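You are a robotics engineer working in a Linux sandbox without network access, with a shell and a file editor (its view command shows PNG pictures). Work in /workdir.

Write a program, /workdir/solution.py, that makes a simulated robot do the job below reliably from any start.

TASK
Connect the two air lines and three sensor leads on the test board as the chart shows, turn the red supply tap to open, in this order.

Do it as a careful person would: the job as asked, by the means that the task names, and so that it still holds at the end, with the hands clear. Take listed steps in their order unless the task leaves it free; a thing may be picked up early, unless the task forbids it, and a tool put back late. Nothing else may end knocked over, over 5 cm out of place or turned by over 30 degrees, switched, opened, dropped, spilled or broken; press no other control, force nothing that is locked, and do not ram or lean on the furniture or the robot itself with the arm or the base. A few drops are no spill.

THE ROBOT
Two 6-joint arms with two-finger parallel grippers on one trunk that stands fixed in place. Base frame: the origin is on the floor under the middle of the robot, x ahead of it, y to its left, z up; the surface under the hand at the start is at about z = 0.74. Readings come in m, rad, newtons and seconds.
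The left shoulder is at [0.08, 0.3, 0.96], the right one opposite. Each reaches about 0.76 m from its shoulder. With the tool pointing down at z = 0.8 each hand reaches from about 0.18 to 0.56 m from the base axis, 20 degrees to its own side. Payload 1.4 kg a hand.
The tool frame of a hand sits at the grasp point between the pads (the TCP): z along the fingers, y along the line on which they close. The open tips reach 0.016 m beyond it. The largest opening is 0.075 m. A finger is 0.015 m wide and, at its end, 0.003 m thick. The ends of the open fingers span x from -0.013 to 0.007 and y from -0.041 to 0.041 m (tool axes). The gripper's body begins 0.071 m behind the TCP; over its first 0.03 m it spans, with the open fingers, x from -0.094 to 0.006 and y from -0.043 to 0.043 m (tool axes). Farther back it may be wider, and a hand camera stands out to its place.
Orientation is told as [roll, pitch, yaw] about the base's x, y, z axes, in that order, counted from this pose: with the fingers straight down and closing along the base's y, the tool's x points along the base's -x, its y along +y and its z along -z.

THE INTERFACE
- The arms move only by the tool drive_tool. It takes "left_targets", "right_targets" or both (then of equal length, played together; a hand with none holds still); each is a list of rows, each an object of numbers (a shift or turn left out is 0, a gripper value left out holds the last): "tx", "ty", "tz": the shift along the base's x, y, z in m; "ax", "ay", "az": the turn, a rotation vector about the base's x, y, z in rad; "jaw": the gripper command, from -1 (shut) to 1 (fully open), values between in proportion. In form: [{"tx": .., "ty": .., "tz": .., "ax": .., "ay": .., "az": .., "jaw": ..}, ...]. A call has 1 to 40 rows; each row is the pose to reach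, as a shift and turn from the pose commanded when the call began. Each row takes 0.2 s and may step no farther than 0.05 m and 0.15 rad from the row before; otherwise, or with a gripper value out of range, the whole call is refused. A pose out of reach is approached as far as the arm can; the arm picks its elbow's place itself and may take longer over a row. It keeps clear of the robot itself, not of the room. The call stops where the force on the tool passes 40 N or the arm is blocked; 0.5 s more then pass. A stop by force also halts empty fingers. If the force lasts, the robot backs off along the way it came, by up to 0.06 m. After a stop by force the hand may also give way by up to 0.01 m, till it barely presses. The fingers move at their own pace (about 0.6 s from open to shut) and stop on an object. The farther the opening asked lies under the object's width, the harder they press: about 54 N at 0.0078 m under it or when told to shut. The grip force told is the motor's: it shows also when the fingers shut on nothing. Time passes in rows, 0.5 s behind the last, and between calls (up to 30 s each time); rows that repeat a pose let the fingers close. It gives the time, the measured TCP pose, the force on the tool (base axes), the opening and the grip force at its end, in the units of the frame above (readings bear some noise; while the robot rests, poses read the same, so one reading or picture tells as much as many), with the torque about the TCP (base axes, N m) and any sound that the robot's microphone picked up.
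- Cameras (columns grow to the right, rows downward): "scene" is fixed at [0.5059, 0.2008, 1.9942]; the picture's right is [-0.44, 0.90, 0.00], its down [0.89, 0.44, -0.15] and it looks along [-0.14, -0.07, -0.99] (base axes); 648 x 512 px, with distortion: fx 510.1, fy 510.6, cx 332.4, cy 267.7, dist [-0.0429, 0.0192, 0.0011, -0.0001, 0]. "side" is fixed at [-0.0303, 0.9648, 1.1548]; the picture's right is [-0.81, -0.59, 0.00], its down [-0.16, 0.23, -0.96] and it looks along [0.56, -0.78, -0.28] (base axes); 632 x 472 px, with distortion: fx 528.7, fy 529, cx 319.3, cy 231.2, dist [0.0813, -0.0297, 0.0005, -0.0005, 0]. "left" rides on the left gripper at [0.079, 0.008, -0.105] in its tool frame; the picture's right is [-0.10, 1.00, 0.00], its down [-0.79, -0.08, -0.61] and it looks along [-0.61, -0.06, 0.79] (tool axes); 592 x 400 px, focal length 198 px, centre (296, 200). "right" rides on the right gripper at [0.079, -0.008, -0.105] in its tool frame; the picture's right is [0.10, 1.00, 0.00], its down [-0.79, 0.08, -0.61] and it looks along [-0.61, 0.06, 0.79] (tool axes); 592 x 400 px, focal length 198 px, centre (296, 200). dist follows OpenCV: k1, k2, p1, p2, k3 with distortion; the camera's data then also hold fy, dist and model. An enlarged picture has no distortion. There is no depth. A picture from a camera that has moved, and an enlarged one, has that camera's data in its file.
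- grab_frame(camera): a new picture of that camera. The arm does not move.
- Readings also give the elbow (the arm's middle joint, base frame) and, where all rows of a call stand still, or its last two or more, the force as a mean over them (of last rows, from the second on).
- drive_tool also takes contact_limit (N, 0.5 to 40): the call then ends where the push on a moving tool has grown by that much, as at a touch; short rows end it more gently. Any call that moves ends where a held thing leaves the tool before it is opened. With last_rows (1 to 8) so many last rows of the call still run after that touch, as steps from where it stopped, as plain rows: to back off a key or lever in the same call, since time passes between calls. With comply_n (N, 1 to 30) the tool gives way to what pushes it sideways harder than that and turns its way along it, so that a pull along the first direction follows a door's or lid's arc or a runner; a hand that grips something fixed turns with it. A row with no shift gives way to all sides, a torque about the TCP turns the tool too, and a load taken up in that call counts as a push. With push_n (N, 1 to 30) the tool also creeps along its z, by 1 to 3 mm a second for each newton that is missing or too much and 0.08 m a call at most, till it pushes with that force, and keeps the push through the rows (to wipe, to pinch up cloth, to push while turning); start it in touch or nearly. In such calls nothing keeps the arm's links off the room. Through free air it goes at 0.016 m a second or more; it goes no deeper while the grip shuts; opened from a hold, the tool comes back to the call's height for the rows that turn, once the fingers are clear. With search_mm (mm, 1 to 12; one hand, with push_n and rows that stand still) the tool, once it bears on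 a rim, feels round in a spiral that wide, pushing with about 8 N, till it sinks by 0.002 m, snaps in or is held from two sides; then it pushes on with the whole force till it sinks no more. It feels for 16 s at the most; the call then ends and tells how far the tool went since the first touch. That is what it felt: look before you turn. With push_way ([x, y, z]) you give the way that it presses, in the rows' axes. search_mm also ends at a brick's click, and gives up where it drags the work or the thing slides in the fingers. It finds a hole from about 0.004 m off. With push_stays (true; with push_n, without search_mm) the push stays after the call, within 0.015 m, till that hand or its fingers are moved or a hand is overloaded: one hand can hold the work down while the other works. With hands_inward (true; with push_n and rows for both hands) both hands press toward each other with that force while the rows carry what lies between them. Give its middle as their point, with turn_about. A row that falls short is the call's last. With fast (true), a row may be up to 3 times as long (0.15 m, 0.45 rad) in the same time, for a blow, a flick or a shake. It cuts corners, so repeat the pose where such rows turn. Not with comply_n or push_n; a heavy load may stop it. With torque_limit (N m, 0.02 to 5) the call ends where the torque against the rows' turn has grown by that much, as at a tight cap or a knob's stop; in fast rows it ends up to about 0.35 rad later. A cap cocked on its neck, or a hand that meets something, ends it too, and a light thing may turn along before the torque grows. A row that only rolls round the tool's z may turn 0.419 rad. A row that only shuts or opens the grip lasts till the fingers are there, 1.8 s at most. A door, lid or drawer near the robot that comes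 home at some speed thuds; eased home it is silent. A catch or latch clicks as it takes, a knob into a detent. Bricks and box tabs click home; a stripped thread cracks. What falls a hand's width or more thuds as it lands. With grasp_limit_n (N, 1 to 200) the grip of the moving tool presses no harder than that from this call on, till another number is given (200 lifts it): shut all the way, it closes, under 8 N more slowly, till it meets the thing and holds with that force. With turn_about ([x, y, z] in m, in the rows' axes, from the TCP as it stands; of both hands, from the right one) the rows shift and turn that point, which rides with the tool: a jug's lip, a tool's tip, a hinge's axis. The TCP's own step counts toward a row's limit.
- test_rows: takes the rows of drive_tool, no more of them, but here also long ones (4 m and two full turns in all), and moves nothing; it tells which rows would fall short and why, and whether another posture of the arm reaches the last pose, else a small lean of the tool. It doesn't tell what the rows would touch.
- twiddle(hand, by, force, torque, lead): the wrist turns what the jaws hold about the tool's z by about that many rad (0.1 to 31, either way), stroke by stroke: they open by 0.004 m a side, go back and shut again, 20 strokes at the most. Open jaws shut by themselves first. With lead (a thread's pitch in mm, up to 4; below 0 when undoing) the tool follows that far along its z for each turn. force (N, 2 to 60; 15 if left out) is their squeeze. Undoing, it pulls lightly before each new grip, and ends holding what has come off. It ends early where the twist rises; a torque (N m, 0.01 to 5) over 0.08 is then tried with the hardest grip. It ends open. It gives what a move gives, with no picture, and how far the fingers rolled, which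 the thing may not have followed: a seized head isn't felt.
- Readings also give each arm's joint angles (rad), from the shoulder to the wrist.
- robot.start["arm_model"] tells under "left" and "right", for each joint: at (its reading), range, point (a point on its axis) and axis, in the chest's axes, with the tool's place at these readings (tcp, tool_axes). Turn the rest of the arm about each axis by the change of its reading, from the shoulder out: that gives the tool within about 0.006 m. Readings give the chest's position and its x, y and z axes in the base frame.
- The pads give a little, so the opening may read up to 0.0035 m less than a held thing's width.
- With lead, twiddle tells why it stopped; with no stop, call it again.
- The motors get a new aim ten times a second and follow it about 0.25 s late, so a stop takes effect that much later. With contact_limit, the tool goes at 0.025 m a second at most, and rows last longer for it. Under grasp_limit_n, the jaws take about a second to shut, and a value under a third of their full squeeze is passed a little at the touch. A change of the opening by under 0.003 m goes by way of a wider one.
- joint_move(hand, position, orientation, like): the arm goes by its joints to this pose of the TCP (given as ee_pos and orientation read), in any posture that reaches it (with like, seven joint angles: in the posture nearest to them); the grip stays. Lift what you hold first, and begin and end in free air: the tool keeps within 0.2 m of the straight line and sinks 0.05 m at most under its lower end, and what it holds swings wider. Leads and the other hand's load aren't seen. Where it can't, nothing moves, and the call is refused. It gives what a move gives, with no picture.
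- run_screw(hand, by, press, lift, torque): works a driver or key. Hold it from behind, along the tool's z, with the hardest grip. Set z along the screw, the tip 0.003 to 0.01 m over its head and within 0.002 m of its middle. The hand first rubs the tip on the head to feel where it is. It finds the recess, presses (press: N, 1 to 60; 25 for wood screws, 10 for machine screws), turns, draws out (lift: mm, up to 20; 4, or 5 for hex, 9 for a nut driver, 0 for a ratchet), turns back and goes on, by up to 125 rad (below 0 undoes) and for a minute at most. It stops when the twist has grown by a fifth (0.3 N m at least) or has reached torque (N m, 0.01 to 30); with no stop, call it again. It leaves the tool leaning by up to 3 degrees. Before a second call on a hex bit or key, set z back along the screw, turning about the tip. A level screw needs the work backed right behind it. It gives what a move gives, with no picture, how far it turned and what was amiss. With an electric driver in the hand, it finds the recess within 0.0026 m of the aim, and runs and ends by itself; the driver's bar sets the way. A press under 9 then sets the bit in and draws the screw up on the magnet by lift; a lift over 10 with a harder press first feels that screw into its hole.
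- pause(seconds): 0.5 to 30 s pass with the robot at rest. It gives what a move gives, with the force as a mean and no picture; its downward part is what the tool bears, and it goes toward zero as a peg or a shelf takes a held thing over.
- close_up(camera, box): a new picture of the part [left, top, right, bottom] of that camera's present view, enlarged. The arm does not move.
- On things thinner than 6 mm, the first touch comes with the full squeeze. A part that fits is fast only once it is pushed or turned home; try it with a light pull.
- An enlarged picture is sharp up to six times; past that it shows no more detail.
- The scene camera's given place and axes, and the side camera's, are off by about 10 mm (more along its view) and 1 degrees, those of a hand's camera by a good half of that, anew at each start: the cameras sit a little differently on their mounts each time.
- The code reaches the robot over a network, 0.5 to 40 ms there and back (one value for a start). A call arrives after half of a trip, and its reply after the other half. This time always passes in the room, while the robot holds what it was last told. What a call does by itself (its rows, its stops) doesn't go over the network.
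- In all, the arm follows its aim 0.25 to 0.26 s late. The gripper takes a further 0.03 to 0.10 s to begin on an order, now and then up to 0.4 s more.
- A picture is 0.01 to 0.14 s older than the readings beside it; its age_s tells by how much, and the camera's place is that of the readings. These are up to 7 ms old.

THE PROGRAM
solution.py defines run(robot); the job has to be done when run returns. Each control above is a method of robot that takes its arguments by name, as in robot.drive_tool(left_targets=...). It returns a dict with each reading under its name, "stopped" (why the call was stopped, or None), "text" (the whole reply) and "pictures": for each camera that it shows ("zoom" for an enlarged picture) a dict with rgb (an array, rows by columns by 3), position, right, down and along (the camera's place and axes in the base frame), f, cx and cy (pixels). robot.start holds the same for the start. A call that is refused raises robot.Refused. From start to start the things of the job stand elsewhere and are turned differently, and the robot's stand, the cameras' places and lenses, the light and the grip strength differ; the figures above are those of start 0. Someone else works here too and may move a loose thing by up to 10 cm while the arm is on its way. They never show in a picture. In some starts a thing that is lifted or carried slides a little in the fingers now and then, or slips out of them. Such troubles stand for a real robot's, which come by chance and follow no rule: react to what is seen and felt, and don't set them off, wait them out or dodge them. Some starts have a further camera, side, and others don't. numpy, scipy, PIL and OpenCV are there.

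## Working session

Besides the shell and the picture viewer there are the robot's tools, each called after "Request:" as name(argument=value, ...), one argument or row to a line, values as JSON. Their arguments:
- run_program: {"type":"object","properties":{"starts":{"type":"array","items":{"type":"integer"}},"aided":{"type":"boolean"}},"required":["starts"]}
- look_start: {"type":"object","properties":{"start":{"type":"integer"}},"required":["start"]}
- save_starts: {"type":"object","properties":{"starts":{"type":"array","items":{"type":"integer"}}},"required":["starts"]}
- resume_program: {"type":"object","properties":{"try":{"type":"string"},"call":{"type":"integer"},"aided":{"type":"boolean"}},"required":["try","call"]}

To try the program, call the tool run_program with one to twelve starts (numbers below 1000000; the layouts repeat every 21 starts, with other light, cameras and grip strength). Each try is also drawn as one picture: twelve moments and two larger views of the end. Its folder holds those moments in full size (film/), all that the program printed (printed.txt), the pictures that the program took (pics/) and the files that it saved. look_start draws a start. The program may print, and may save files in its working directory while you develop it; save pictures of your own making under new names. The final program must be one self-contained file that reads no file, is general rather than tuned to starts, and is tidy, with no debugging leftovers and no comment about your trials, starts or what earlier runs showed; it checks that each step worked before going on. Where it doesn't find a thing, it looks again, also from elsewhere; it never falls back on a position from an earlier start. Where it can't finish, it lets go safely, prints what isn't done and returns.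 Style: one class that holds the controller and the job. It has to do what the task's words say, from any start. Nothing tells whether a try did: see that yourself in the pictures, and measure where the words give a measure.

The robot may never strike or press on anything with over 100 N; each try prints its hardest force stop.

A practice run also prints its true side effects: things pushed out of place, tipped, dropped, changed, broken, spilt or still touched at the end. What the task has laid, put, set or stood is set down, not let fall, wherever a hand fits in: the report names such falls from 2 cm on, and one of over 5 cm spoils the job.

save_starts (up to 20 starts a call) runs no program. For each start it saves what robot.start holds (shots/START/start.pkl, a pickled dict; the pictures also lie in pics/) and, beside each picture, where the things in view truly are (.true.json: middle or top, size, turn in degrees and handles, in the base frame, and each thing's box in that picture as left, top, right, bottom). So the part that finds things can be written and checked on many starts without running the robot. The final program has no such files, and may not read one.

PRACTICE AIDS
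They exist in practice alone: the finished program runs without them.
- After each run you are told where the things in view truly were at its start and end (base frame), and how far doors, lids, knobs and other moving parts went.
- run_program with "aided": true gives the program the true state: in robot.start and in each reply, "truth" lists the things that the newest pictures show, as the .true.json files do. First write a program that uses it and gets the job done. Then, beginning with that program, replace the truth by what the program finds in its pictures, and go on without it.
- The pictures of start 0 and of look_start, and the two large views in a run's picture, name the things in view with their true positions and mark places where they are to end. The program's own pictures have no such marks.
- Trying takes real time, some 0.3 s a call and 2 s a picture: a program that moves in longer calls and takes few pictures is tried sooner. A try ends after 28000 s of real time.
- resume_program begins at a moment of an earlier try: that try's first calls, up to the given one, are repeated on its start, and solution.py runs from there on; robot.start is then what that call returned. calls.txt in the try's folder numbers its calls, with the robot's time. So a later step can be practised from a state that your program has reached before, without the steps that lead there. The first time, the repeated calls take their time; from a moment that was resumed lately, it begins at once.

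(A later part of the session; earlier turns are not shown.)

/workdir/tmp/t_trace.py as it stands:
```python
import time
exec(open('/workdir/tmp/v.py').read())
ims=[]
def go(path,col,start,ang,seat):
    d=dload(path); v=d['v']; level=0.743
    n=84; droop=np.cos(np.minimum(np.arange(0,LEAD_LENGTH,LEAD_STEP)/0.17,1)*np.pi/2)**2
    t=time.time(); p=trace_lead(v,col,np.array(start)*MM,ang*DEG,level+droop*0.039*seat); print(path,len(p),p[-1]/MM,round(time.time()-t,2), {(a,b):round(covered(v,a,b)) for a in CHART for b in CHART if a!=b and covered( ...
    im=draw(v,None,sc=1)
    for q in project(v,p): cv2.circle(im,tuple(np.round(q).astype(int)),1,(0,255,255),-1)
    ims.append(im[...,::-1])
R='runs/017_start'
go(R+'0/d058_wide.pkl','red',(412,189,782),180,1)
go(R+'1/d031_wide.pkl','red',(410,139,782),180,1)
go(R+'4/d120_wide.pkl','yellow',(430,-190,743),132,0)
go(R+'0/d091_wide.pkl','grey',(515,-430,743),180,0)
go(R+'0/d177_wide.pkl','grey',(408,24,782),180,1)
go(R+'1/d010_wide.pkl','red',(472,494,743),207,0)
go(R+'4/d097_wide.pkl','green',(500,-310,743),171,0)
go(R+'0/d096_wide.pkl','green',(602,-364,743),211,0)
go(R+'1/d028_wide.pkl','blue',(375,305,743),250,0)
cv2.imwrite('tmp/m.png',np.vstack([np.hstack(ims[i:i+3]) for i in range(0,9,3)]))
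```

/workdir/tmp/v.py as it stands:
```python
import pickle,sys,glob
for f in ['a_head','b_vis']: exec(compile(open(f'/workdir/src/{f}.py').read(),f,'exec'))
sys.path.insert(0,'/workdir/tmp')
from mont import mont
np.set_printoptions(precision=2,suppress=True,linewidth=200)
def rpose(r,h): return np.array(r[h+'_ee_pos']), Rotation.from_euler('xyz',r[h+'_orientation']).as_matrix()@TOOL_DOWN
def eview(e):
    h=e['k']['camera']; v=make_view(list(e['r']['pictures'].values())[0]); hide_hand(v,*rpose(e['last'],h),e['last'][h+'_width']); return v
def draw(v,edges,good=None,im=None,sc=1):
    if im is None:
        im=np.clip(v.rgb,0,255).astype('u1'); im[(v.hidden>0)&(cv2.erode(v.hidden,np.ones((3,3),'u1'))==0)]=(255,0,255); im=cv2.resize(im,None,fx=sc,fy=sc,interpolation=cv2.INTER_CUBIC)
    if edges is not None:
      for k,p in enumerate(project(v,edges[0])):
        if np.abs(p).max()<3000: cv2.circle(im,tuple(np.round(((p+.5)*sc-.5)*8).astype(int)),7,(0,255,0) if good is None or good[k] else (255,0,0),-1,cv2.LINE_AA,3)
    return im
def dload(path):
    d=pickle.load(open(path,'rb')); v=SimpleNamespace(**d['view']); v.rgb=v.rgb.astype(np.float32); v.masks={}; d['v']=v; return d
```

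View /workdir/tmp/m.png

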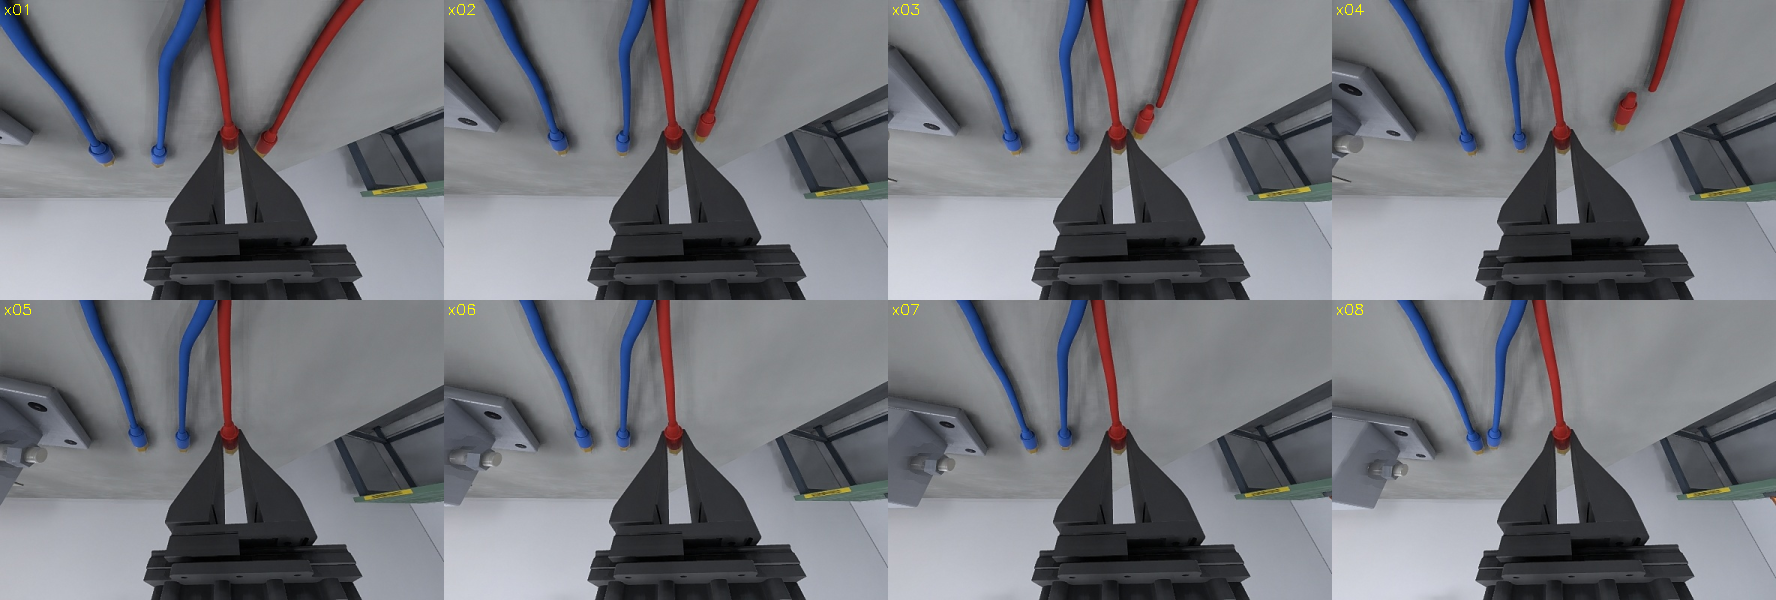

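```bash
cd /workdir; sed -i 's/_wide.pkl/.pkl/' tmp/t_trace.py; python3 tmp/t_trace.py
```

```text
runs/017_start0/d058.pkl 85 [462.83 131.94 743.  ] 0.37 {('blue', 'red'): 47, ('blue', 'yellow'): 151, ('blue', 'grey'): 593, ('grey', 'blue'): 6069, ('grey', 'red'): 73, ('grey', 'yellow'): 251}
runs/017_start1/d031.pkl 38 [257.32 188.24 743.  ] 0.28 {('blue', 'yellow'): 89, ('blue', 'grey'): 336, ('grey', 'blue'): 3998, ('grey', 'red'): 4, ('grey', 'yellow'): 99, ('grey', 'green'): 8}
runs/017_start4/d120.pkl 85 [419.62 183.25 743.  ] 0.3 {('yellow', 'green'): 11, ('grey', 'blue'): 710, ('grey', 'yellow'): 56}
runs/017_start0/d091.pkl 85 [ 549.65 -491.35  743.  ] 0.3 {('blue', 'grey'): 36, ('yellow', 'grey'): 4, ('grey', 'blue'): 644, ('grey', 'yellow'): 38}
runs/017_start0/d177.pkl 85 [254.92  20.1  743.  ] 0.29 {('blue', 'grey'): 15, ('yellow', 'red'): 34, ('yellow', 'green'): 60, ('yellow', 'grey'): 9, ('green', 'grey'): 26, ('grey', 'blue'): 462, ('grey', 'yellow'): 85, ('grey', 'green'): 240}
runs/017_start1/d010.pkl 83 [507.29 549.33 743.  ] 0.33 {('blue', 'red'): 4, ('blue', 'grey'): 599, ('grey', 'blue'): 2962, ('grey', 'red'): 15}
runs/017_start4/d097.pkl 83 [ 539.75 -361.2   743.  ] 0.32 {('blue', 'grey'): 35, ('yellow', 'green'): 20, ('grey', 'blue'): 546, ('grey', 'yellow'): 131}
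runs/017_start0/d096.pkl 85 [ 659.44 -392.57  743.  ] 0.33 {('blue', 'grey'): 11, ('red', 'blue'): 38, ('grey', 'blue'): 800}
runs/017_start1/d028.pkl 85 [387.5  272.93 743.  ] 0.31 {('blue', 'grey'): 766, ('grey', 'blue'): 6134, ('grey', 'yellow'): 48}
```

View /workdir/tmp/m.png

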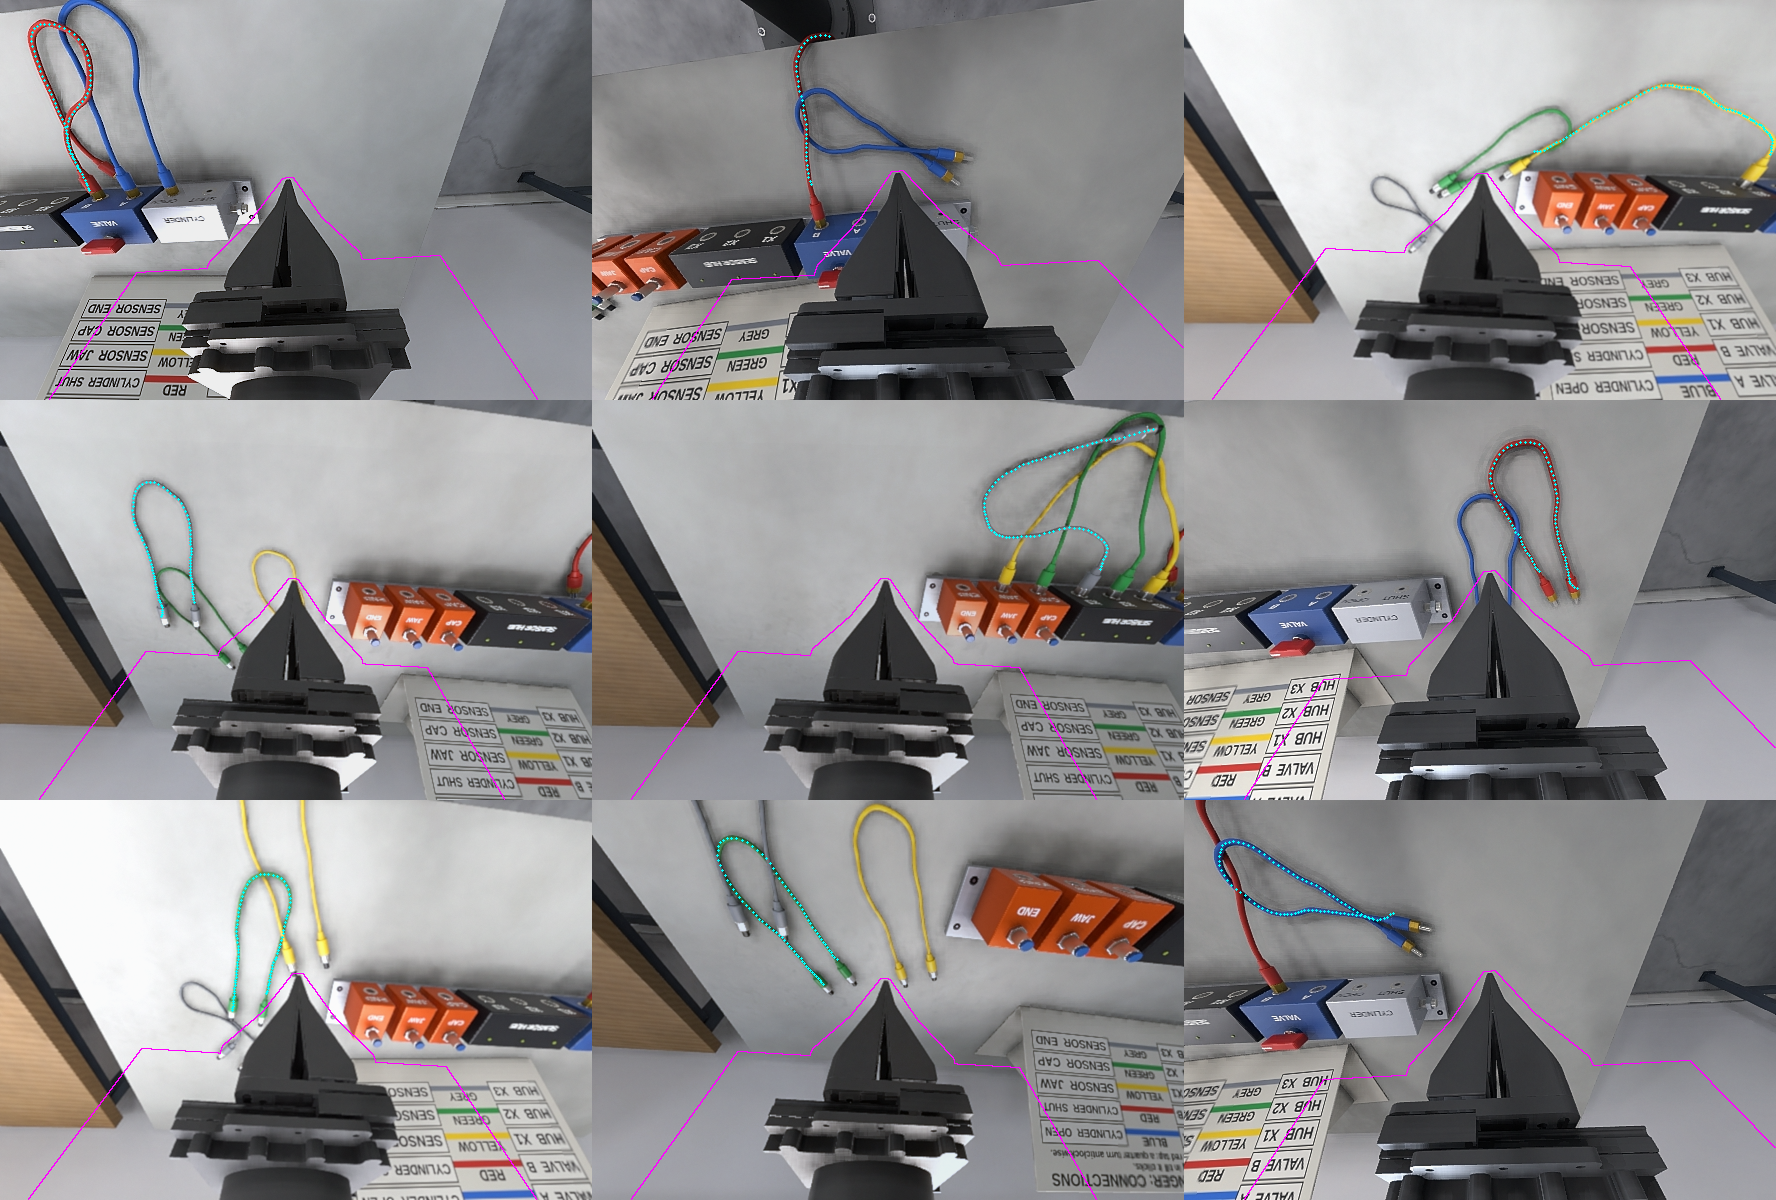

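```bash
cd /workdir && wc -l src/*.py && cat build.sh && cat src/a_head.py && cat src/f_run.py && cat tmp/run_dev.py tmp/dbg.py
```

```text
  135 src/a_head.py
  538 src/b_vis.py
  184 src/c_kin.py
  203 src/d_ctl.py
  532 src/e_job.py
    4 src/f_run.py
 1596 total
#!/bin/bash
# build.sh final | build.sh dev [extra.py]
cd /workdir
if [ "$1" = final ]; then cat src/[a-z]_*.py | grep -v '#dbg$' > solution.py
else cat src/[a-z]_*.py tmp/dbg.py ${2:-tmp/run_dev.py} > solution.py; fi
python3 -m py_compile solution.py && wc -l solution.py
"""Plugs the air lines and sensor leads into the test board, then opens the supply tap.

Everything is measured with the hand cameras. A model of the board and a model of a plug are
fitted to the edges in the pictures, so that each move is made relative to what the hand sees.
Lengths are in metres and angles in radians.
"""
from itertools import product
from types import SimpleNamespace

import cv2
import numpy as np
from scipy import ndimage
from scipy.optimize import least_squares
from scipy.spatial.transform import Rotation

MM = 0.001
DEG = np.pi / 180
X, Y, Z = np.eye(3)
TOOL_DOWN = np.diag([-1.0, 1.0, -1.0])
JOINTS = [0, 1, 3, 4, 5, 6]
TABLE_Z = 0.74
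CLEAR_Z = 0.87
FRONT_LIMIT = 0.255
SPARE_TRIES = 14

# The chart: for each lead, the hand on its side and its two sockets, in the order in which they are filled.
CHART = {
    "blue": ("left", "A", "OPEN"),
    "red": ("left", "B", "SHUT"),
    "yellow": ("right", "JAW", "X1"),
    "green": ("right", "CAP", "X2"),
    "grey": ("right", "END", "X3"),
}
LEAD_OF = {name: colour for colour, (_, *names) in CHART.items() for name in names}

# The board's frame: origin on its front face, midway between the valve's sockets; x into the
# face, y to the left, z up. A block is (right side, left side, colour, sockets).
BLOCKS = [
    (60 * MM, 160 * MM, "steel", {"SHUT": 135.9 * MM, "OPEN": 84.0 * MM}),
    (-50 * MM, 50 * MM, "blue", {"A": 26.0 * MM, "B": -26.0 * MM}),
    (-215 * MM, -66 * MM, "black", {"X1": -89.3 * MM, "X2": -140.6 * MM, "X3": -192.0 * MM}),
    (-277 * MM, -235 * MM, "orange", {"CAP": -256.2 * MM}),
    (-333 * MM, -291 * MM, "orange", {"JAW": -312.5 * MM}),
    (-390 * MM, -348 * MM, "orange", {"END": -368.8 * MM}),
]
SOCKETS = {name: y for block in BLOCKS for name, y in block[3].items()}
SOCKET_HEIGHT = 43 * MM
BLOCK_TOP, BLOCK_FOOT, BLOCK_SETBACK = 35.6 * MM, -29.4 * MM, 1.4 * MM
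RING_RADII = (9.95 * MM, 6.7 * MM)
HOLE_RADIUS = {"steel": 3.4 * MM, "blue": 3.4 * MM, "orange": 4.8 * MM}
# What the hand must keep out of: the plate, the blocks, the sensor heads, the tap and the rod end.
BOARD_BOXES = np.array([[[0, -414, -45], [86, 186, -29]], [[0, -391, -45], [60, 161, 36]], [[38, -377, 0], [54, -248, 66]],
                        [[22, -24, 0], [70, 24, 62]], [[15, 160, -14], [45, 180, 14]]]) * MM
SEAT_BOXES = np.array([[[-50, -8, -8], [0, 8, 8]], [[-70, -12, -12], [-50, 12, 3]]]) * MM
BOARD_ENDS = {"left": 186 * MM, "right": -414 * MM}
SCREWS = [np.array([x, y, -29.4]) * MM for x in (15.5, 72) for y in (175.6, -403.6)]
TAP_MIDDLE, TAP_HALF_SIZE, TAP_ROUNDING = np.array([46, 0, 52]) * MM, np.array([6, 22, 9]) * MM, 2 * MM
FACE_RGB = {"steel": (140, 143, 150), "blue": (40, 75, 140), "black": (35, 35, 35), "orange": (200, 65, 20)}
RING_RGB, PLATE_RGB, HOLE_RGB = (175, 172, 160), (135, 135, 142), (45, 45, 45)

# A plug's frame: origin at the rear of its barrel, with distances counted toward the nose.
PLUG_RADIUS = 7.5 * MM
AIR_PLUG = SimpleNamespace(barrel=22 * MM, collar=34 * MM, tip=47.5 * MM, home=33 * MM, boot=(3.9 * MM, 5 * MM))
SENSOR_PLUG = SimpleNamespace(barrel=23 * MM, collar=35 * MM, tip=44 * MM, home=35 * MM, boot=(3.6 * MM, 4.8 * MM))
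BOOT_LENGTH = 10 * MM
LEAD_LENGTH, LEAD_RADIUS, LEAD_STEP = 420 * MM, 3 * MM, 5 * MM

# Colour lies in the plane of log blue/red and log green/magenta, with the table as white.
# Each class has a hue, a half-width of that hue and a least saturation.
HUES = {"blue": (-5 * DEG, 22 * DEG, 0.42), "red": (213 * DEG, 16 * DEG, 0.4), "yellow": (150 * DEG, 18 * DEG, 0.3),
        "green": (80 * DEG, 28 * DEG, 0.2), "brass": (158 * DEG, 14 * DEG, 0.3), "orange": (183 * DEG, 13 * DEG, 0.7)}
# The mix of red, green and blue in which each colour stands out from anything neutral.
OPPONENT = {"blue": (-1, 0, 1), "red": (1, -1, 0), "yellow": (0.3, 0.7, -1), "green": (-0.5, 1, -0.5),
            "grey": (-5, 0, 5), "brass": (0.3, 0.7, -1)}

# One finger in the tool frame: x, thickness and z at its corners, as a lower and an upper hull.
FINGER = (np.array([[7, 3, 16], [-6, 3, 16], [7, 7, -5], [-26, 7, -5], [7, 19, -26], [-45, 15, -26]]) * MM,
          np.array([[7, 19, -26], [-45, 15, -26], [7, 33, -50], [-94, 22, -52], [7, 33, -70], [-94, 25, -70]]) * MM)
FINGER_TIP = np.array([7, 0, 16]) * MM
FULL_OPENING = 75 * MM
PICK_OPENING, PINCH_OPENING = 32 * MM, 20 * MM
# A plug that trails on its lead rolls easily, so leads are drawn slowly: this far in each row.
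LEAD_PACE = 5 * MM

# How far each joint's aim must lead it before friction lets it move, and its stiffness in N m.
SLACK = np.array([0.0085, 0.021, 0.016, 0.019, 0.015, 0.010])
STIFFNESS = np.array([80.0, 80.0, 80.0, 11.0, 10.0, 10.0])
# How far the joints' zeros, the tool's attitude and the board's pose may be from what is first taken for them.
DOUBTS = np.array([0.01, 0.01, 0.01, 0.04, 0.04, 0.04, 0.03, 0.03, 0.03, 0.1, 0.1, 0.005, 0.1])
LOST_AIM = 0.015
STRAIGHT_ELBOW = 0.45
JOINT_MARGIN = 0.06


def unit(v):
    return v / np.maximum(np.linalg.norm(v, axis=-1, keepdims=True), 1e-12)


def turn(vector):
    """Rotation matrix of a rotation vector."""
    return cv2.Rodrigues(np.asarray(vector, float))[0]


def turn_vector(matrix):
    return Rotation.from_matrix(matrix).as_rotvec()


def attitude(pitch, yaw=0.0, roll=0.0):
    """Tool axes with the fingers pitched forward, rolled about the heading, and the heading yawed."""
    return turn(yaw * Z) @ turn(roll * X) @ turn(-pitch * Y) @ TOOL_DOWN


def heading(angle):
    return np.array([np.cos(angle), np.sin(angle), 0.0])


def wrap(angle):
    return (angle + np.pi) % (2 * np.pi) - np.pi


def plug_shape(colour):
    return AIR_PLUG if CHART[colour][0] == "left" else SENSOR_PLUG


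def middle_of(plug):
    return plug.rear + 11 * MM * plug.axis


def length(v):
    return float(np.linalg.norm(v))


def bearing(v):
    return np.arctan2(v[1], v[0])



def run(robot):
    BoardJob(robot).work()
def run(robot):
    import traceback, io, contextlib
    try:
        with contextlib.redirect_stdout(io.StringIO()): BoardJob(Proxy(robot)).work()
    except Exception: dbg('CRASH', traceback.format_exc()); print('CRASH')


import pickle, os, time
np.set_printoptions(precision=2, suppress=True, linewidth=220)
DBG = SimpleNamespace(n=0, calls=0, clock=0, log=[])
def dbg(*a, view=None, edges=None, good=None, plug=None, marks=None, quiet=False, extra=None):
    def f(x):
        if isinstance(x, (float, np.floating)): return f'{x:.3g}' if abs(x) < 100 else f'{x:.0f}'
        if isinstance(x, np.ndarray): return '[' + ' '.join(f'{v:.0f}' if np.abs(x).max() > 99 else f'{v:.1f}' if np.abs(x).max() > 1.5 else f'{v:.2f}' for v in x.ravel()) + ']'
        if isinstance(x, (list, tuple)): return '(' + ' '.join(f(v) for v in x) + ')'
        return str(x)
    tag = ''
    if view is not None:
        DBG.n += 1; tag = f'<{DBG.n}>'
        im = np.clip(view.rgb, 0, 255).astype('u1'); im[(view.hidden > 0) & (cv2.erode(view.hidden, np.ones((3, 3), 'u1')) == 0)] = (255, 0, 255)
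        if plug is not None:
            edges = plug_edges(view, plug.colour, plug.rear, plug.axis, seen_from_behind(view, plug.rear, plug.axis)); good = getattr(plug, 'good', None)
            if good is not None and len(good) != len(edges[0]): good = None
            marks = [plug.rear + plug_shape(plug.colour).tip * plug.axis]
        if edges is not None:
            for k, p in enumerate(project(view, edges[0])):
                if np.abs(p).max() < 3000: cv2.circle(im, tuple(np.round(p * 8).astype(int)), 7, (0, 255, 0) if good is None or good[k] else (255, 0, 0), -1, cv2.LINE_AA, 3)
        for m in (marks if marks is not None else []):
            cv2.drawMarker(im, tuple(np.clip(np.round(project(view, m)), -999, 999).astype(int)), (0, 255, 255), cv2.MARKER_CROSS, 9)
        cv2.imwrite(f'd{DBG.n:03d}_{a[0].split()[0]}.jpg', im[..., ::-1], [cv2.IMWRITE_JPEG_QUALITY, 90])
        pickle.dump(dict(tag=a, extra=extra, view={k: (np.round(v).astype('u1') if k == 'rgb' else v) for k, v in vars(view).items() if k != 'masks'}, plug=plug, truth=getattr(DBG, 'truth', None), now={k: v for k, v in DBG.now.items() if k != 'pictures'}), open(f'd{DBG.n:03d}.pkl', 'wb')) if DBG.keep else None
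    print('~' * bool(quiet) + f'c{DBG.calls} t{DBG.clock:.0f}{tag}', *[f(x) for x in a], flush=True, file=DBG.file)
DBG.keep = True; DBG.file = open('log.txt', 'w'); DBG.raw = open('raw.pkl', 'wb')
class Proxy:
    def __init__(s, r): s.r = r; s.start = r.start; s.Refused = r.Refused; DBG.now = r.start
    def __getattr__(s, n):
        def call(**k):
            r = getattr(s.r, n)(**k); DBG.calls += 1
            if 'left_ee_pos' in r: DBG.now = r; DBG.clock = r['clock']
            DBG.truth = r.get('truth')
            for t in DBG.truth or []: DBG.last.setdefault(t['name'], 0)
            pickle.dump((DBG.calls, n, k, {a: b for a, b in r.items() if a != 'pictures'}), DBG.raw); DBG.raw.flush()
            if n == 'drive_tool':
                odd = [l for l in r['text'].split('\n') if l.strip() and not l.startswith(('left', 'right', 'clock', 'chest', 'truth', 'stops so far', 'heard'))]
                if odd: dbg('TEXT', [l.replace('; the commanded pose is now the measured one', '') for l in odd])
            for key in r:
                if 'sound' in key or 'hear' in key: dbg('SOUND', key, r[key], quiet=r[key] == 'snap')
            return r
        return call
def tr(word):
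    return [(*[round(c * 1000) for c in t['centre']], round(t.get('yaw', 0) + 90)) for t in (DBG.truth or []) if word in t['name'] and 'plug' in t['name']]
DBG.verbose = False; DBG.truth = None; DBG.last = {}
```

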